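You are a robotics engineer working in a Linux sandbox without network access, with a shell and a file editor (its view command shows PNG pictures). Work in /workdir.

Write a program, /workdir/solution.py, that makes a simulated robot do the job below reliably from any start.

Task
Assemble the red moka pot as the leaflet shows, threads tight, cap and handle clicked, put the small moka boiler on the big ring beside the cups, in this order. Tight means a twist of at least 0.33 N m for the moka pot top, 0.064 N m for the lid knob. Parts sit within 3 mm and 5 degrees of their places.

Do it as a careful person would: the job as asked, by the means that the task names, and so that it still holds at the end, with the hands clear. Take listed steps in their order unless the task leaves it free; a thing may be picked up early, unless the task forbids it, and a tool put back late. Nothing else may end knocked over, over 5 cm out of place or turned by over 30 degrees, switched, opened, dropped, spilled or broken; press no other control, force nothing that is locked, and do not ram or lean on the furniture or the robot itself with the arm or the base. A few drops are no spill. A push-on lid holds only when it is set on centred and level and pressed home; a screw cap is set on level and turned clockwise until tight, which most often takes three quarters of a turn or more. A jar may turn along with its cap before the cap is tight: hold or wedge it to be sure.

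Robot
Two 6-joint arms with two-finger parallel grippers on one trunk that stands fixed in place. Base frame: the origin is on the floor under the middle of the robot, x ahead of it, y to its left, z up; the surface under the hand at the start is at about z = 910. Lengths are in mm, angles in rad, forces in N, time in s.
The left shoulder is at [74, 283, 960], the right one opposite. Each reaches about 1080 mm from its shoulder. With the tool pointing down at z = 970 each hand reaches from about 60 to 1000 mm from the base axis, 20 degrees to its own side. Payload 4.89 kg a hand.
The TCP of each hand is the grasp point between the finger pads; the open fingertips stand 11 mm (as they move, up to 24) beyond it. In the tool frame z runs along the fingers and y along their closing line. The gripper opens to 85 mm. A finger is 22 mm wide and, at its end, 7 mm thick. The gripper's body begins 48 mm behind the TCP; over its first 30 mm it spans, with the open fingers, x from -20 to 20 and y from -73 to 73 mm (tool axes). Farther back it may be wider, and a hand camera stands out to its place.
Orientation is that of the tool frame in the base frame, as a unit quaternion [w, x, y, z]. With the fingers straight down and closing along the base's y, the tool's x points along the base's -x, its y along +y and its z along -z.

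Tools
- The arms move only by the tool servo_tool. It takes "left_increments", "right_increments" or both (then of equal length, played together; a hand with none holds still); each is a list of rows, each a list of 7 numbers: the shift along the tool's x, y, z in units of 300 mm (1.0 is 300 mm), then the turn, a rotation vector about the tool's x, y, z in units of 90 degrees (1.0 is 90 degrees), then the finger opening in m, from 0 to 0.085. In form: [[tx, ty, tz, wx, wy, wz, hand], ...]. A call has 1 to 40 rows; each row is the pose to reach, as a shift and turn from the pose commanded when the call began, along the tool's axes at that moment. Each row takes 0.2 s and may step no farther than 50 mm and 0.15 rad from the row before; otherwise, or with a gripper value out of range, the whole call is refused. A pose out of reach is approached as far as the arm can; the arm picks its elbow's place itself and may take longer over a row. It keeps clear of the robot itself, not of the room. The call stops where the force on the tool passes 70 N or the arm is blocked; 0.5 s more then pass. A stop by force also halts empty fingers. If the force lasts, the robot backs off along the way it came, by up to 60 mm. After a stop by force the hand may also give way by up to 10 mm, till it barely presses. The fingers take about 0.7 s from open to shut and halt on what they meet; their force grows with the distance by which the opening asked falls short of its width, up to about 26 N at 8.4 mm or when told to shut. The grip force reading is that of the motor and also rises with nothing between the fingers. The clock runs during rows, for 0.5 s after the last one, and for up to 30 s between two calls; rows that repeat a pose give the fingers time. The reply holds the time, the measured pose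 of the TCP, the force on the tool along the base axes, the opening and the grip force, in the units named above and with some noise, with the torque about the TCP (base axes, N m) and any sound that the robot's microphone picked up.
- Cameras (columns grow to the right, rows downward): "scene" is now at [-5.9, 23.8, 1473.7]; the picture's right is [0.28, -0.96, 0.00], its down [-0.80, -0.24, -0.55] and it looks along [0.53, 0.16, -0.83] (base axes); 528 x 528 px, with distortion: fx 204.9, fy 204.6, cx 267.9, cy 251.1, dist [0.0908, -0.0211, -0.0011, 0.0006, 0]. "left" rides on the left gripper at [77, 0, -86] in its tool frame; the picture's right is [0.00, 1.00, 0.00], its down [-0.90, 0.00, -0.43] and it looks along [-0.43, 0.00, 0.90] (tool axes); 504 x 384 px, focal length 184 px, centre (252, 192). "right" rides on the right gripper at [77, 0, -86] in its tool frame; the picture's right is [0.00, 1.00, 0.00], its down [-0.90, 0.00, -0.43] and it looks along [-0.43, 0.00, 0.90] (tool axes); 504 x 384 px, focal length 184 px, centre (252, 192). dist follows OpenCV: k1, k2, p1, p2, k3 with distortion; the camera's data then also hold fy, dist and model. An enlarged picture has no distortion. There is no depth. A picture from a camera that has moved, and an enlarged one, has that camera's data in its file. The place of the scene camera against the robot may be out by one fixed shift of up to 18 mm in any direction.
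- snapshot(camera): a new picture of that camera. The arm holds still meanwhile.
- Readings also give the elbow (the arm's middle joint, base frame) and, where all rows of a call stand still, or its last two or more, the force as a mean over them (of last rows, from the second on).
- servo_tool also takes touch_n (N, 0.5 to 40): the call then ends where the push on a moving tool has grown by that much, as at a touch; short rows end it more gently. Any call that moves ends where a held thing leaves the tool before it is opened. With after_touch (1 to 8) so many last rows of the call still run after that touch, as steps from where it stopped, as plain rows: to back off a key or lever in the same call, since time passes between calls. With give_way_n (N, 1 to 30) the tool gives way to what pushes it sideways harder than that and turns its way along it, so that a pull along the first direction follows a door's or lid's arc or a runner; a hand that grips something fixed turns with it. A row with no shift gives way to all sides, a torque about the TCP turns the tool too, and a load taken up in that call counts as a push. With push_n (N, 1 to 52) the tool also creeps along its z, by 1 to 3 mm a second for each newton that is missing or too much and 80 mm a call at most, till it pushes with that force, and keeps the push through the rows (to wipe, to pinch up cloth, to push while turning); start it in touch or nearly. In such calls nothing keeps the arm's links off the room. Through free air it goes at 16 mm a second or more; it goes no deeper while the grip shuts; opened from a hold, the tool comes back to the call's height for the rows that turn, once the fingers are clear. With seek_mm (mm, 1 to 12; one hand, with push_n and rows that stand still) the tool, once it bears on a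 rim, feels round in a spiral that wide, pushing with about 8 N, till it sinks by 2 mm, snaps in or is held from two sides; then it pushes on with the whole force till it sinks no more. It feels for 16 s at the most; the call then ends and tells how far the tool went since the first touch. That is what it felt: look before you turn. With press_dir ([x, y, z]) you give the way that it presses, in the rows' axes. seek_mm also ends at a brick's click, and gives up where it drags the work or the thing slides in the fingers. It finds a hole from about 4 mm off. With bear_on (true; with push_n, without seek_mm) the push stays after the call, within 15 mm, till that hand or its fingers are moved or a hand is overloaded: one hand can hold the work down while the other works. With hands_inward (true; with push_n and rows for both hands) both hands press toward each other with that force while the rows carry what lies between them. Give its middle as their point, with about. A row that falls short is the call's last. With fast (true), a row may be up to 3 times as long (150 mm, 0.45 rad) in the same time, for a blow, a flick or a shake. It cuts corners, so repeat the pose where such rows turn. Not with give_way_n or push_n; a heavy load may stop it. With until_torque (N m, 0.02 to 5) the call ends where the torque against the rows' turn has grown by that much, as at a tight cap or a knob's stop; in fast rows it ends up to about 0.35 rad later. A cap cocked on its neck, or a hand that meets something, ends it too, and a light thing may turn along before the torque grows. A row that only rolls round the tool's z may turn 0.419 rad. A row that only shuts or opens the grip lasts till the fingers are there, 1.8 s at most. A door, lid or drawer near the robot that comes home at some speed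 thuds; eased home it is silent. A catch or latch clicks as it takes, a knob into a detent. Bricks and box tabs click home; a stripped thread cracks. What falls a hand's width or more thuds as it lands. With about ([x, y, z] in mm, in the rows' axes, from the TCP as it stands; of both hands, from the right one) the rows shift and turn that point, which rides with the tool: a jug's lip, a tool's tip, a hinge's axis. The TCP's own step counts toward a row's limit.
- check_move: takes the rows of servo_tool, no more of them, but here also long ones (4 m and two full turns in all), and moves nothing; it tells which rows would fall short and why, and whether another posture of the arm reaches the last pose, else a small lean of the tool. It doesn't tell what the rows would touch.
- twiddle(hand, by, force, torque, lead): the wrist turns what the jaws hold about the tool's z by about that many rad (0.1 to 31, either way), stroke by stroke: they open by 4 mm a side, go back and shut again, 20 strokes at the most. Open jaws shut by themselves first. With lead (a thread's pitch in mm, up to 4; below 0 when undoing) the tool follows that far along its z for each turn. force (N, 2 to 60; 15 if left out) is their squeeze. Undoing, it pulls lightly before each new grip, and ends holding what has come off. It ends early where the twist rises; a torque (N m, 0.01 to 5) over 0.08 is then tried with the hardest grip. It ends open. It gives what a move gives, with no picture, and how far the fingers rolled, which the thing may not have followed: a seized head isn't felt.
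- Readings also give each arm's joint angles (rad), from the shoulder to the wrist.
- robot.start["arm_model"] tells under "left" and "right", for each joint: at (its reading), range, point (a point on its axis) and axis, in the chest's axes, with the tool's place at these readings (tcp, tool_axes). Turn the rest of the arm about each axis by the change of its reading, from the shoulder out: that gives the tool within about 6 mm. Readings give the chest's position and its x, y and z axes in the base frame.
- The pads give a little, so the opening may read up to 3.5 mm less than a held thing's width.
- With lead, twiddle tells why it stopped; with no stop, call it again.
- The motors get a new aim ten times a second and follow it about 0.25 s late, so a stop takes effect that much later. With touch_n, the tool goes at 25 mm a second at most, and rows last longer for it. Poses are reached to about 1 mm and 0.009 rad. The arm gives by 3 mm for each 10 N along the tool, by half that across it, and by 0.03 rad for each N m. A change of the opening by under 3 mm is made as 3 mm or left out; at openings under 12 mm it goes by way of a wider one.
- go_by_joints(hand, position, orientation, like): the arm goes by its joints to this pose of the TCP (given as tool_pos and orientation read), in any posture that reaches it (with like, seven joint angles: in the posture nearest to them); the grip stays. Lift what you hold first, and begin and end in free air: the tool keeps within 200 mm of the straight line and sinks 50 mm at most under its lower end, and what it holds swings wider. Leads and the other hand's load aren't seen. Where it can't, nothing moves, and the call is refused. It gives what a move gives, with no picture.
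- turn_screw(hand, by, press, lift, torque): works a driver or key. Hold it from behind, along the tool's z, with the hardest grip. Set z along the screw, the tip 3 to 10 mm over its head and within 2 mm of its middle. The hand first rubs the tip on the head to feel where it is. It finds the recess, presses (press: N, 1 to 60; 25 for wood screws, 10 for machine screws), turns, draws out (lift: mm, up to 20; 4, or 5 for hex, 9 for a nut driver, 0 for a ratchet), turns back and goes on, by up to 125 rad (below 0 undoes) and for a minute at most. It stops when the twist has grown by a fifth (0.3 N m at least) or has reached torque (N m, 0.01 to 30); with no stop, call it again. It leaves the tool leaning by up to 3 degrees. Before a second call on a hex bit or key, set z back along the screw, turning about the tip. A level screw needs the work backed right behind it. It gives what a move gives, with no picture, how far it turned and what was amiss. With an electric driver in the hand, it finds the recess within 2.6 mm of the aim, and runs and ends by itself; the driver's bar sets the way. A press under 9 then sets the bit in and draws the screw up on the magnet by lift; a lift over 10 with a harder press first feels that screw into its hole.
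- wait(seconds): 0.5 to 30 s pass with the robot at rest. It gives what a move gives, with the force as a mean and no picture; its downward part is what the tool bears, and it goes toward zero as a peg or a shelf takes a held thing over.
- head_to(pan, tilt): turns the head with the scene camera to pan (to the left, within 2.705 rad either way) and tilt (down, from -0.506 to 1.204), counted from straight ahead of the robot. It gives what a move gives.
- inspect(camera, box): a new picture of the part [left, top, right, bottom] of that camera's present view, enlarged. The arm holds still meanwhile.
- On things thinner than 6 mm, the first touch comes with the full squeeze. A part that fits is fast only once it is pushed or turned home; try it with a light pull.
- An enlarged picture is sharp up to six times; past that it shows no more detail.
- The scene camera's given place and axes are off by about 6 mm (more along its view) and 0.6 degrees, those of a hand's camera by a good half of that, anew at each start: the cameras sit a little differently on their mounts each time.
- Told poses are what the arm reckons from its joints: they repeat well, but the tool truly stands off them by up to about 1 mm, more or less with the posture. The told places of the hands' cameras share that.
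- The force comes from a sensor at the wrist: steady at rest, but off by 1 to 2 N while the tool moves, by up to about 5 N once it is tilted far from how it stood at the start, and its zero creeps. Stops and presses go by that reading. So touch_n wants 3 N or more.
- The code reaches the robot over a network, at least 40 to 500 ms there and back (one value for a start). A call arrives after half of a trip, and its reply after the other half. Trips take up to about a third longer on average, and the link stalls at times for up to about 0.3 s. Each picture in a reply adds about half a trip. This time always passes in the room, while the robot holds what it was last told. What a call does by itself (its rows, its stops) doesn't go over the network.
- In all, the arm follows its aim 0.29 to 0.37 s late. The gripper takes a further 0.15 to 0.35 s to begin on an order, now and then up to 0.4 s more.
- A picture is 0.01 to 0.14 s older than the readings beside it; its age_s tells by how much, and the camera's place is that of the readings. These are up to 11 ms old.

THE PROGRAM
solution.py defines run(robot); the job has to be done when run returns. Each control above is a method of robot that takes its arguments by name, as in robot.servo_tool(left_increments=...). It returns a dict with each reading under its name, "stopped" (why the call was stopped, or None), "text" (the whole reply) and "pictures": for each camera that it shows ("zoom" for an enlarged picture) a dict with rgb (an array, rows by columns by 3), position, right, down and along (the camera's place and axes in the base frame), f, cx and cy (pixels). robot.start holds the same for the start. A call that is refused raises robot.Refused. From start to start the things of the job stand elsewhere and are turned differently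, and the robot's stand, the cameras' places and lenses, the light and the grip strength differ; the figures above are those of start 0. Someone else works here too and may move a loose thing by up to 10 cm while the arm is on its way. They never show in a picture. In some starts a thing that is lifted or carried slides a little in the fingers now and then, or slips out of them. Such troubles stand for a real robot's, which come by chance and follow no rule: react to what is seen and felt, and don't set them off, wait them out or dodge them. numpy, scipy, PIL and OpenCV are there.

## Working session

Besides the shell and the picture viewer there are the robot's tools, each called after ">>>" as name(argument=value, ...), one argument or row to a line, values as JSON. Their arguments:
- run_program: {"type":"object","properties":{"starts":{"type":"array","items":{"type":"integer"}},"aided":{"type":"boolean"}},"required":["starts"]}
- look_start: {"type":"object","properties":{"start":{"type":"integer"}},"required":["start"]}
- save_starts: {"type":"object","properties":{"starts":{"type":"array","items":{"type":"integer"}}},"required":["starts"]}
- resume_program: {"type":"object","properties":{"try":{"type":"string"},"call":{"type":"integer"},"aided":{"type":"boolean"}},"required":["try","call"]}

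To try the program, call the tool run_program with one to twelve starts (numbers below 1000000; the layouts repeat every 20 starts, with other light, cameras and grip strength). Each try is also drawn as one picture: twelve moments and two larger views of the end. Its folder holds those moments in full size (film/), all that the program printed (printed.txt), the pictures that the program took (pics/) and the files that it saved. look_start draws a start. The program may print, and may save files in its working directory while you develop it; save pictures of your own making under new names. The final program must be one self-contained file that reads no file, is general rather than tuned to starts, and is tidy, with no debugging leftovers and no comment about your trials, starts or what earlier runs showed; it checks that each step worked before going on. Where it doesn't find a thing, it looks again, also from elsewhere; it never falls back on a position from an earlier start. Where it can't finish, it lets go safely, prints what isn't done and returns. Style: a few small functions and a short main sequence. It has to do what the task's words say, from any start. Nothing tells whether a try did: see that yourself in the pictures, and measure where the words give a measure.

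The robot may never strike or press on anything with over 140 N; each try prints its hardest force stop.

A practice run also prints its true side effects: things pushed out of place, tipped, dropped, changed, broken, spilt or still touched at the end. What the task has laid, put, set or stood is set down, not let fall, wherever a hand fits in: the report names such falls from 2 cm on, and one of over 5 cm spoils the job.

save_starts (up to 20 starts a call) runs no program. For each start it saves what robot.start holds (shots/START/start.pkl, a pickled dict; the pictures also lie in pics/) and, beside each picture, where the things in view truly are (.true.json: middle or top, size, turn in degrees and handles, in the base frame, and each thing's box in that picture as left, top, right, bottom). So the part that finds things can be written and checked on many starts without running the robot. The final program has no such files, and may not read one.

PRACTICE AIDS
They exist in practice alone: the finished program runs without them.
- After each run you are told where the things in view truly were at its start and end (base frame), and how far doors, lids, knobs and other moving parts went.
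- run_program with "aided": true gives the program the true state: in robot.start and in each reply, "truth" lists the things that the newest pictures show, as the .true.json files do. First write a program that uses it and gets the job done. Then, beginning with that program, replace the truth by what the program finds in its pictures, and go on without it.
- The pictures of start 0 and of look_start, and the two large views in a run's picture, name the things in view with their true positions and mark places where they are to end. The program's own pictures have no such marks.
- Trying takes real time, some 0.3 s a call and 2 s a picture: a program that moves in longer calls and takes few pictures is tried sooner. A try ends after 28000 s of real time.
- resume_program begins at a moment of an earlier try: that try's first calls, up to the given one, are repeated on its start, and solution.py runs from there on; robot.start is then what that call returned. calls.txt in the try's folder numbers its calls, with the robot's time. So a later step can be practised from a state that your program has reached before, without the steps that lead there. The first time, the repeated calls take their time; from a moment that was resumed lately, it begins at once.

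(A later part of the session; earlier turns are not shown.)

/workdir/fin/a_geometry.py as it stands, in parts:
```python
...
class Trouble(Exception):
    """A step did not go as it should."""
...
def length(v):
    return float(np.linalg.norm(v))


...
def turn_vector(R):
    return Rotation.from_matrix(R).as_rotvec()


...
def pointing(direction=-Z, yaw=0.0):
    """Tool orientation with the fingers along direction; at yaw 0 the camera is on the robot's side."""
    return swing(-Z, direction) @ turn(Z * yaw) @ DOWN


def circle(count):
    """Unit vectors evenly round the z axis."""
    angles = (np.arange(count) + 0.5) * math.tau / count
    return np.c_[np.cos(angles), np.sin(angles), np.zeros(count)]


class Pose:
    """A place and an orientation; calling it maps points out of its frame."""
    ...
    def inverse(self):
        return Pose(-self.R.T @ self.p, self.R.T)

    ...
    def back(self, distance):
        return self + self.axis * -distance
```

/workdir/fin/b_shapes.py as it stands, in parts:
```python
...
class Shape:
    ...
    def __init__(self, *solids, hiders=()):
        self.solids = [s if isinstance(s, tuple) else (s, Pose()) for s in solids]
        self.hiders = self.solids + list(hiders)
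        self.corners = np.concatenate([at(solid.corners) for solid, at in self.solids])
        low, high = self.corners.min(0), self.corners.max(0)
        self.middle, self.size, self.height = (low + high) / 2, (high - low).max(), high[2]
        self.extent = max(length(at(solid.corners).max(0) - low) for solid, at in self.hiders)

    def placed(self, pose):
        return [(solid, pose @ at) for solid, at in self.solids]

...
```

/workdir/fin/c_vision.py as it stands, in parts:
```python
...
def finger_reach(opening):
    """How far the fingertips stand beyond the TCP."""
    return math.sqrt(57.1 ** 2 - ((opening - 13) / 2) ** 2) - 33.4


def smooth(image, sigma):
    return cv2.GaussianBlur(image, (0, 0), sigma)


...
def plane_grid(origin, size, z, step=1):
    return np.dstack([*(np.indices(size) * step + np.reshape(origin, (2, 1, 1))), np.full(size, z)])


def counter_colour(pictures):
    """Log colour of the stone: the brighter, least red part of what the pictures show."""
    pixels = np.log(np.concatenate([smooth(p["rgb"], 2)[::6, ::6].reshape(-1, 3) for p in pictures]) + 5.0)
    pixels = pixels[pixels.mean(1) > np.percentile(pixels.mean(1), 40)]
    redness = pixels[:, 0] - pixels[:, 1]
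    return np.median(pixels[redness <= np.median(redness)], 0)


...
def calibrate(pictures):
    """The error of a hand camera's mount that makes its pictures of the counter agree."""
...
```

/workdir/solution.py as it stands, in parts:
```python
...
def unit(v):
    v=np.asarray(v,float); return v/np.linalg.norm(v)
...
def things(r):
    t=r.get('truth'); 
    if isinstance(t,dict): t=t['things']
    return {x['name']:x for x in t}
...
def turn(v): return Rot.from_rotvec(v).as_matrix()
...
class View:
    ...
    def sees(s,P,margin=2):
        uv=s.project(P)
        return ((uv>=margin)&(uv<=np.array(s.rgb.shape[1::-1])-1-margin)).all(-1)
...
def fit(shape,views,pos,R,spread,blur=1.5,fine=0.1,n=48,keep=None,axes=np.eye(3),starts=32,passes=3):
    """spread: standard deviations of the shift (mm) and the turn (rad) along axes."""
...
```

```bash
cd /workdir/fin; python3 - <<'E'
s=open('b_shapes.py').read()
s=s.replace("""        self.middle, self.size, self.height = (low + high) / 2, (high - low).max(), high[2]
""","""        self.size, self.height = (high - low).max(), high[2]
        self.middle = np.r_[self.solids[0][1](self.solids[0][0].corners).mean(0)[:2], (low[2] + high[2]) / 2]
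""")
open('b_shapes.py','w').write(s)
E
cat > e_scene.py <<'E'


# ---------------------------------------------------------------- the counter

class Scene:
    """Top view of the counter: its boards, the things found on it and clutter that was not recognised."""
    ORIGIN, STEP, SIZE = np.array([150, -900]), 3, (300, 560)
    CLUTTER_TOP = COUNTER + 60

    def __init__(self):
        self.floor = np.full(self.SIZE, COUNTER, np.float32)
        self.clutter = np.zeros(self.SIZE, np.float32)
        self.things = {}

    def map_surfaces(self, views):
        """Boards show by their colour; the counter is bare where the views agree on its pattern."""
        size, bare = (2 * self.SIZE[0], 2 * self.SIZE[1]), 0
        for level in (COUNTER, BOARD):
            grid, total, squares, count = plane_grid(self.ORIGIN, size, level, self.STEP / 2), 0, 0, 0
            for view in views:
                grey, seen = view.colours(grid)[..., 0], view.sees(grid, 10)
                pattern = grey - smooth(grey, 3)
                pattern *= seen / np.sqrt(smooth(pattern ** 2, 3) + 1e-6)
                total, squares, count = total + pattern, squares + pattern ** 2, count + seen
            bare = np.maximum(bare, smooth(total ** 2 - squares, 3) / (smooth(squares * (count - 1), 3) + 0.1))
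        self.clutter = np.clip((0.65 - bare[::2, ::2]) / 0.4, 0, 1).astype(np.float32)
        grid, wood = plane_grid(self.ORIGIN, self.SIZE, BOARD, self.STEP), 0
        for view in views:
            colours = view.colours(grid)
            wooden = ((colours > (-0.8, 0.06, 0.04)) & (colours < (0.6, 0.21, 0.25))).all(-1)
            wood = wood + view.sees(grid) * (wooden - 0.5)
        mask = cv2.morphologyEx((wood > 0).astype(np.uint8), cv2.MORPH_OPEN, np.ones((7, 7)))
        for contour in cv2.findContours(mask, cv2.RETR_EXTERNAL, cv2.CHAIN_APPROX_SIMPLE)[0]:
            if cv2.contourArea(contour) * self.STEP ** 2 > 120 ** 2:
                cv2.fillConvexPoly(self.floor, cv2.convexHull(contour), BOARD)

    def cells(self, points):
        return np.clip(np.round((points[..., :2] - self.ORIGIN) / self.STEP), 0, np.array(self.SIZE) - 1).astype(int)

    def lookup(self, image, points):
        cells = self.cells(points)
        return image[cells[..., 0], cells[..., 1]]

    def heights(self, without=(), margin=3):
        """Height of everything known, each thing widened by margin."""
        image = self.floor.copy()
        for name, (shape, pose) in self.things.items():
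            for solid, at in shape.placed(pose) if name not in without else ():
                corners, layer = at(solid.corners), np.zeros_like(image)
                hull = cv2.convexHull(self.cells(corners)[:, ::-1].astype(np.int32))
                image = np.maximum(image, cv2.fillConvexPoly(layer, hull, float(corners[:, 2].max())))
        width = 2 * round(margin / self.STEP) + 1
        return cv2.dilate(image, cv2.getStructuringElement(cv2.MORPH_ELLIPSE, (width, width)))

    def overlap(self, heights, points):
        return float((self.lookup(heights, points) - points[:, 2]).max())

    def crowding(self, points):
        """How far, from 0 to 1, the points reach into clutter."""
        return float((self.lookup(self.clutter, points) * (self.CLUTTER_TOP - points[:, 2]) / 60).max(initial=0))

    def free_spot(self, near):
        """The place next to near that has the most level, bare room round it."""
        heights = self.heights()
        taken = (self.clutter > 0.5) | (heights > self.floor + 9) | (cv2.erode(heights, np.ones((3, 3))) < heights - 4)
        room = cv2.distanceTransform((~taken).astype(np.uint8), cv2.DIST_L2, 5) * self.STEP
        grid = plane_grid(self.ORIGIN, self.SIZE, 0, self.STEP) + self.floor[..., None] * Z
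        merit = np.minimum(room, 70) - 0.12 * np.linalg.norm(grid - near, axis=-1)
        return grid[np.unravel_index(merit.argmax(), self.SIZE)]
E
cat > f_arm.py <<'E'


# ---------------------------------------------------------------- the arms

CAMERA = Pose([77, 0, -86], turn(Y * -0.443) @ np.c_[Y, -X, Z])
FOCAL, IMAGE = 184.4, np.array([504, 384])
WIDE_BOX = [110, 0, 394, 216]   # the part of a hand camera's view that the fingers leave free
ROLL_LIMIT = 2.98
HOVER = 50


def hand_points(opening):
    """Points on the outside of the gripper and its camera, in the tool frame."""
    end, half = finger_reach(max(0, opening - 12)), opening / 2
    finger = np.array([(11, half, end), (11, half + 7, end), (11, half + 13.5, end - 7), (14, half + 18, end - 37),
                       (20, 63 + opening / 8.5, -48), (20, 0, -48)])
    finger = np.concatenate([np.linspace(a, b, 4) for a, b in zip(finger, finger[1:])])
    return np.concatenate([*(finger * (x, y, 1) for x in (-1, 0, 1) for y in (-1, 1)),
                           list(itertools.product((-58, 45, 75, 107), (-25, 0, 25), (-76, -120))),
                           *(55 * circle(8) - Z * z for z in (110, 200))])


class Arm:
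    def __init__(self, robot, side, scene):
        self.robot, self.side, self.scene = robot, side, scene
        self.mirror = np.array([1, 1 if side == "right" else -1, 1])
        self.base = np.array([60, -420, 960]) * self.mirror
        self.mount, self.white = np.zeros(6), 0.0
        self.load = None    # the part in the hand, and its pose in the tool frame
        self.snapped = False
        self.read(robot.start)
        self.asked = min(85, self.opening)

    def read(self, reply):
        w, x, y, z = reply[self.side + "_orientation"]
        self.tool = Pose(reply[self.side + "_tool_pos"], Rotation.from_quat([x, y, z, w]).as_matrix())
        self.force, self.torque = (np.array(reply[f"{self.side}_ft_{name}"]) for name in ("force", "torque"))
        self.opening = reply[self.side + "_opening"]
        self.snapped |= any(f"heard: {sound}" in reply["text"] for sound in ("snap", "click"))

    def held(self):
        return self.tool @ self.load[1]

    # ---- reach and room

    def posture(self, tool):
        """Last joint's angle, which falls while tightening, and points along the arm; None if out of reach."""
        z, x = tool.axis * self.mirror, tool.R[:, 0] * self.mirror
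        wrist = (tool.p - self.base) * self.mirror - 242 * z
        if length(wrist[:2]) < 220:
            return None
        pan = math.atan2(wrist[1], wrist[0]) - math.asin(134 / length(wrist[:2]))
        ahead, aside = turn(Z * pan).T[:2]
        link = unit(np.cross(z, aside))
        end = wrist - 100 * link - 134 * aside
        if not 200 < length(end) < 806:
            return None
        bend = math.acos((length(end) ** 2 + 425 ** 2 - 392 ** 2) / (2 * 425 * length(end)))
        elbow = 425 * turn(aside * -bend) @ unit(end)
        points = np.concatenate([np.linspace(elbow, end, 7), [wrist - 100 * link, wrist]])
        roll = math.atan2(-x @ np.cross(z, link), -x @ link) * -self.mirror[1]
        return roll, points * self.mirror + self.base

    def reaches(self, tool):
        posture = self.posture(tool)
        return posture is not None and abs(posture[0]) < ROLL_LIMIT

    def within_reach(self, tool):
        """The pose, or the nearest one at its height that the arm reaches."""
        outward = (tool.p - self.base) * (1, 1, 0)
        for shift in range(0, 300, 10):
            moved = tool + unit(outward) * (shift if length(outward) < 500 else -shift)
            if self.posture(moved):
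                return moved
        raise Trouble(f"the {self.side} arm cannot reach {tool.p.round()}")

    def body(self, tool, opening):
        """Points on the hand and on the underside of the arm."""
        links = self.posture(self.within_reach(tool))[1]
        return np.r_[tool(hand_points(opening)), links - 55 * Z, (links[:, None] + 50 * circle(6) - 30 * Z).reshape(-1, 3)]

    def laden(self, tool):
        """The same, with what the hand holds."""
        load = (tool @ self.load[1])(self.load[0].shape.corners) if self.load else np.zeros((0, 3))
        return np.r_[self.body(tool, self.asked), load]

    def choose(self, options, opening, without=()):
        """Of options (penalty, tool pose, ...), the one that is in reach and leaves the hand the most room."""
        tight, wide = self.scene.heights(without), self.scene.heights(without, 12)

        def cost(option):
            penalty, tool = option[:2]
            points = self.body(tool, opening)
            return (penalty + 3 * max(0, self.scene.overlap(tight, points) + 1) + 2 * self.scene.crowding(points)
                    + 0.2 * np.clip(self.scene.overlap(wide, points), 0, 15)
                    + 0.1 * length(turn_vector(self.tool.R.T @ tool.R)))

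        options = [o for o in options if self.reaches(o[1]) and self.reaches(o[1].back(HOVER))]
        if not options:
            raise Trouble(f"it is out of the {self.side} arm's reach")
        return min(options, key=cost)

    # ---- moves

    def play(self, poses, **options):
        """One call through the poses; tells whether a touch or a torque that options ask for ended it."""
        rows = [[*(step.p / 300), *(turn_vector(step.R) / (math.pi / 2)), self.asked / 1000]
                for step in (self.tool.inverse() @ pose for pose in poses)]
        reply = self.robot.servo_tool(**{self.side + "_increments": rows}, **options)
        self.read(reply)
        stopped = reply["stopped"]
        if stopped and "left the tool" in stopped:
            self.let_go_of()
            raise Trouble("it slipped out of the fingers")
        if stopped and not options:
            raise Trouble(stopped)
        return bool(stopped)

    def let_go_of(self):
        """Books what the hand held as lying where it is now."""
        if self.load:
            self.scene.things[self.load[0].name] = self.load[0].shape, self.held()
        self.load = None

    def path(self, start, goal, step):
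        """Poses along a straight line, turning the way round that the last joint allows."""
        vector = turn_vector(start.R.T @ goal.R)

        def at(t, spin=0.0):
            return Pose(start.p + (goal.p - start.p) * t, start.R @ turn(vector * t) @ turn(Z * spin * t))

        rolls = np.unwrap([posture[0] for t in np.linspace(0, 1, 12) if (posture := self.posture(at(t)))] or [0])
        spin = math.copysign(math.tau, rolls[-1]) if abs(rolls[-1]) > math.pi else 0.0
        angle = length(vector + spin * Z) + (length(vector[:2]) / 2 if spin else 0)
        count = max(1, math.ceil(length(goal.p - start.p) / step), math.ceil(angle / 0.14))
        return [at((k + 1) / count, spin) for k in range(count)]

    def move(self, goal, step=45, **options):
        poses = self.path(self.tool, goal, step)
        return any(self.play(poses[k:k + 20], **options) for k in range(0, len(poses), 20))

    def settle(self, goal, step=20):
        for _ in range(5):
            self.move(goal, step)
            if length(self.tool.p - goal.p) < 0.25:
                return
        if length(self.tool.p - goal.p) > 1.5:
            raise Trouble(f"the {self.side} arm does not get to {goal.p.round()}")

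    def feel(self, goal, touch=4, slow=8):
        """Goes straight to goal, creeping for the last slow mm, unless it touches something; tells if it did."""
        way = goal.p - self.tool.p
        if length(way) > slow + 2 and self.move(goal + unit(way) * -slow, 5, touch_n=touch):
            return True
        return self.move(goal, 2, touch_n=touch)

    def grip(self, opening):
        self.asked = min(85, max(0, opening))
        self.play([self.tool])

    def travel(self, goal, opening=None, step=45):
        """Goes to goal, passing over everything that stands on the way."""
        heights = np.maximum(self.scene.heights(margin=18), Scene.CLUTTER_TOP) + 20
        height = min(self.tool.p[2], goal.p[2])
        while True:
            start, end = (self.within_reach(pose + Z * max(0, height - pose.p[2])) for pose in (self.tool, goal))
            poses = [start, *self.path(start, end, 25)]
            if height > 1350 or all(self.scene.overlap(heights, self.laden(pose)) < 0 for pose in poses):
                break
            height += 15
        for via in (start, end):
            if length(via.p - self.tool.p) > 3 and length(via.p - goal.p) > 3:
                self.move(via, step)
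            self.asked = self.asked if opening is None else min(85, opening)
        self.move(goal, step)

    def park(self):
        self.travel(Pose(np.array([330, -600, 1300]) * self.mirror, DOWN))

    # ---- looks

    def picture(self, box):
        return self.robot.inspect(camera=self.side, box=[float(edge) for edge in box])["pictures"]["zoom"]

    def view(self, picture):
        return View(picture, self.mount, self.white, (self.tool, self.opening))

    def look(self, point, size):
        """An enlarged view, size mm high, round point."""
        x, y, depth = (self.tool @ CAMERA).inverse()(point)
        half = np.clip(size * FOCAL / depth / IMAGE[1], 1 / 6, 0.9) * IMAGE / 2
        centre = np.clip(IMAGE / 2 + FOCAL * np.array([x, y]) / depth, half, IMAGE - half)
        return self.view(self.picture([*(centre - half), *(centre + half)]))

    def viewpoints(self, point, R, distance):
        """Two poses with orientation R from which the camera sees point from well apart."""
        heights, poses = np.maximum(self.scene.heights(margin=18), Scene.CLUTTER_TOP) + 20, []
        for x, y in itertools.product((-0.12, -0.45, 0.2), (-0.45, 0, 0.45)):
            ray = R @ unit((x, y, 1))
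            for far in distance + np.arange(0, 200, 25):
                tool = Pose(point - ray * far - R @ CAMERA.p, R)
                if self.reaches(tool) and self.scene.overlap(heights, self.laden(tool)) < 0:
                    poses.append((ray, far * (1 + abs(x + 0.12) * (2.5 if self.load else 1)), tool))
                    break
        if len(poses) < 2:
            raise Trouble(f"the {self.side} arm cannot look at {point.round()}")
        pair = max(itertools.combinations(poses, 2), key=lambda p: length(p[0][0] - p[1][0]) / (p[0][1] + p[1][1]))
        return sorted((tool for *_, tool in pair), key=lambda tool: length(tool.p - self.tool.p))

    def look_twice(self, point, size, R, distance=190):
        views = []
        for tool in self.viewpoints(point, R, distance):
            self.travel(tool)
            self.play([tool])
            views.append(self.look(point, size))
        return views
E
cat > ../dev_common.py <<'E'


import pickle, time, json, builtins
np.set_printoptions(precision=2, suppress=True, linewidth=200)
NAMES={'boiler':'small moka boiler','funnel':'moka pot funnel','sieve':'sieve insert','coffee pad':'coffee pad','gasket':'rubber gasket','filter disc':'filter disc','top':'moka pot top','cap':'splash cap','handle':'moka pot handle','lid':'moka pot lid','knob':'lid knob'}
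LOG=[]; TRUTH={}; COUNT=[0,0]
class Spy:
    def __init__(s,robot): s.r=robot; s.start=robot.start; s.Refused=robot.Refused; s.note(robot.start); s.trace=open('trace.txt','w')
    def note(s,r):
        t=r.get('truth') or []
        for x in (t['things'] if isinstance(t,dict) else t): TRUTH[x['name']]=x
    def __getattr__(s,k):
        def call(**kw):
            r=getattr(s.r,k)(**kw); s.note(r); COUNT[1]+=1
            if k=='inspect': r['pictures']['zoom']['n']=COUNT[0]; COUNT[0]+=1
            h=kw.get('camera') or ('left' if 'left_increments' in kw else 'right')
            e=' | '.join(x for x in r['text'].split('\n') if not x.startswith(('clock','left_','right_','chest','head pan')) and 'joints allow' not in x)
            if k=='servo_tool': print(COUNT[1],r['clock'],h[0],len(kw[h+'_increments']),{a:b for a,b in kw.items() if 'incr' not in a} or '',r[h+'_tool_pos'],'F',r[h+'_ft_force'],'T',r[h+'_ft_torque'],'g',r[h+'_opening'],r[h+'_grasp_force'],'J6',r[h+'_joint angles'][-1],e[:150],file=s.trace,flush=True)
            else: print(COUNT[1],k,h,COUNT[0]-1,file=s.trace,flush=True)
            return r
        return call
_init=View.__init__
def _vinit(self,picture,*a,**k): _init(self,picture,*a,**k); self.n=picture.get('n')
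View.__init__=_vinit
def vdump(v): return dict(n=v.n,eye=v.eye,axes=v.axes,f=v.f,centre=v.centre,white=v.white,hand=v.hand and (v.hand[0].p,v.hand[0].R,v.hand[1]))
def record(kind,name,views,pose,score,**more):
    LOG.append(dict(kind=kind,name=name,views=[vdump(v) for v in views],p=pose.p,R=pose.R,score=score,call=COUNT[1],truth=TRUTH.get(NAMES.get(name,name)),**more))
    pickle.dump(LOG,open('log.pkl','wb'))
def tfoot(name):
    t=TRUTH[NAMES.get(name,name)]; return np.array([*t['centre'][:2],t['centre'][2]-t['size'][2]/2])
E
cat > ../dev_collect.py <<'E'
SURVEY={'left':[((480,500,1230),0,0),((640,480,1230),0,0),((560,360,1230),0,1.5),((620,300,1150),-.4,0),((480,300,1150),.4,0),((540,250,1100),0,-2.2),((520,150,1230),0,-1.5),((640,130,1230),0,0),((470,100,1230),0,0),((480,-130,1230),0,0)],
'right':[((470,-270,1240),0,0),((520,-100,1230),0,1.5),((540,50,1100),0,2.2),((480,50,1150),.4,0),((580,30,1150),-.4,0),((520,-50,1230),0,-1.5),((680,-100,1230),0,0),((700,-300,1250),0,0),((780,-200,1250),0,0)]}
def run(robot):
    robot=Spy(robot); scene=Scene(); L,G=Arm(robot,'left',scene),Arm(robot,'right',scene); V=[]
    for a in (G,L):
        a.move(a.tool+Z*max(0,1280-a.tool.p[2])); a.park()
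    for a in (G,L):
        P=[]
        for p,t,yaw in SURVEY[a.side]:
            tool=Pose(p,pointing(X*t-Z,yaw)); a.move(tool); a.play([tool]); P.append(a.picture(WIDE_BOX))
        a.mount,a.white=calibrate(P),counter_colour(P); V+=[View(p,a.mount,a.white) for p in P]
        if a is G: a.park()
    record('survey','all',V,Pose(),0,T=dict(TRUTH),mounts=(L.mount,G.mount))
    scene.map_surfaces(V)
    b=TRUTH.get('moka pot leaflet')
    if b: scene.things['leaflet']=LEAFLET,Pose([*b['centre'][:2],910],turn(Z*np.radians(b['yaw']+90)))@Pose([-96,210,0])
    else: print('no leaflet'); return
    for part in PARTS:
        pose=Pose(tfoot(part.name))
        if part is HANDLE: pose=Pose(np.array(TRUTH[NAMES['handle']]['centre'])+[14,11.5,0],np.c_[-Y,-Z,X])
        if part is TOP: pose=Pose(pose.p,turn(Z*np.radians(TRUTH[NAMES['top']]['yaw'])))@Pose([-3.3,0,0])
        scene.things[part.name]=part.shape,pose
    for part in PARTS:
        pose=scene.things[part.name][1]; S=part.shape
        opts=[(10*abs(l),pose@h@Pose(R=turn(Y*l))@Pose(-Z*finger_reach(part.width)),l) for h in part.holds for l in (0,.18,-.18,.35,-.35,.52,-.52)]
        try:
            _,tool,l=L.choose(opts,part.width+12,[part.name]); L.asked=min(85,part.width+12)
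            W=L.look_twice(pose(S.middle),1.25*S.size+25,tool.R)
            L.travel(tool.back(HOVER+S.height*.3)); L.settle(tool.back(HOVER+S.height*.3)); W.append(L.look(pose(S.middle),1.25*S.size+15))
            q,sc=fit(S,W,pose,(3,3,3,.15,.15,.1*part.keyed)); record('close',part.name,W,q,sc)
            print(part.name,'lean',l,'d',(q.p-pose.p).round(1),'tilt',round(math.degrees(q.tilt),1),TRUTH[NAMES[part.name]]['tilt'],round(sc,2))
        except Trouble as e: print(part.name,e)
    c=tfoot('espresso cup')
    try: W=L.look_twice(c+Z*28,100,DOWN); record('close','espresso cup',W,Pose(c),0)
    except Trouble as e: print(e)
    L.park()
E
cd ..; cat > mk2.sh <<'E'
#!/bin/bash
cat fin/[a-y]_*.py "$@" > solution.py; python3 -c "exec(open('solution.py').read())"
E
chmod +x mk2.sh; ./mk2.sh dev_common.py dev_collect.py; python3 - <<'E'
exec(open('/workdir/solution.py').read())
print(CAMERA.R)
import pickle
d=pickle.load(open('/workdir/shots/0/start.pkl','rb'))
class R: start=d
for s in ('left','right'):
    a=Arm(R,s,Scene()); print(a.posture(a.tool),d[s+'_joint angles'],d[s+'_elbow'])
E
```

```text
[[ 0.   -0.9  -0.43]
 [ 1.    0.    0.  ]
 [ 0.   -0.43  0.9 ]]
(np.float64(-0.09771118190205128), array([[  49.97,  419.  , 1384.88],
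       [ 113.92,  425.39, 1396.65],
       [ 177.86,  431.79, 1408.42],
       [ 241.81,  438.19, 1420.19],
       [ 305.75,  444.59, 1431.96],
       [ 369.7 ,  450.98, 1443.73],
       [ 433.64,  457.38, 1455.5 ],
       [ 446.98,  324.05, 1455.5 ],
       [ 546.48,  334.  , 1455.3 ]])) [-0.099, -0.023, 0.0, 1.414, 1.388, 1.571, -0.098] [51.0, 412.0, 1385.1]
(np.float64(-0.5318824540814628), array([[  35.32, -434.52, 1384.03],
       [  89.76, -402.49, 1400.71],
       [ 144.2 , -370.45, 1417.39],
       [ 198.65, -338.41, 1434.07],
       [ 253.09, -306.38, 1450.74],
       [ 307.53, -274.34, 1467.42],
       [ 361.97, -242.3 , 1484.1 ],
       [ 294.01, -126.82, 1484.1 ],
       [ 380.2 ,  -76.1 , 1484.1 ]])) [0.532, -0.066, 0.0, 1.379, 1.312, 1.571, 0.532] [32.0, -428.1, 1384.0]
```

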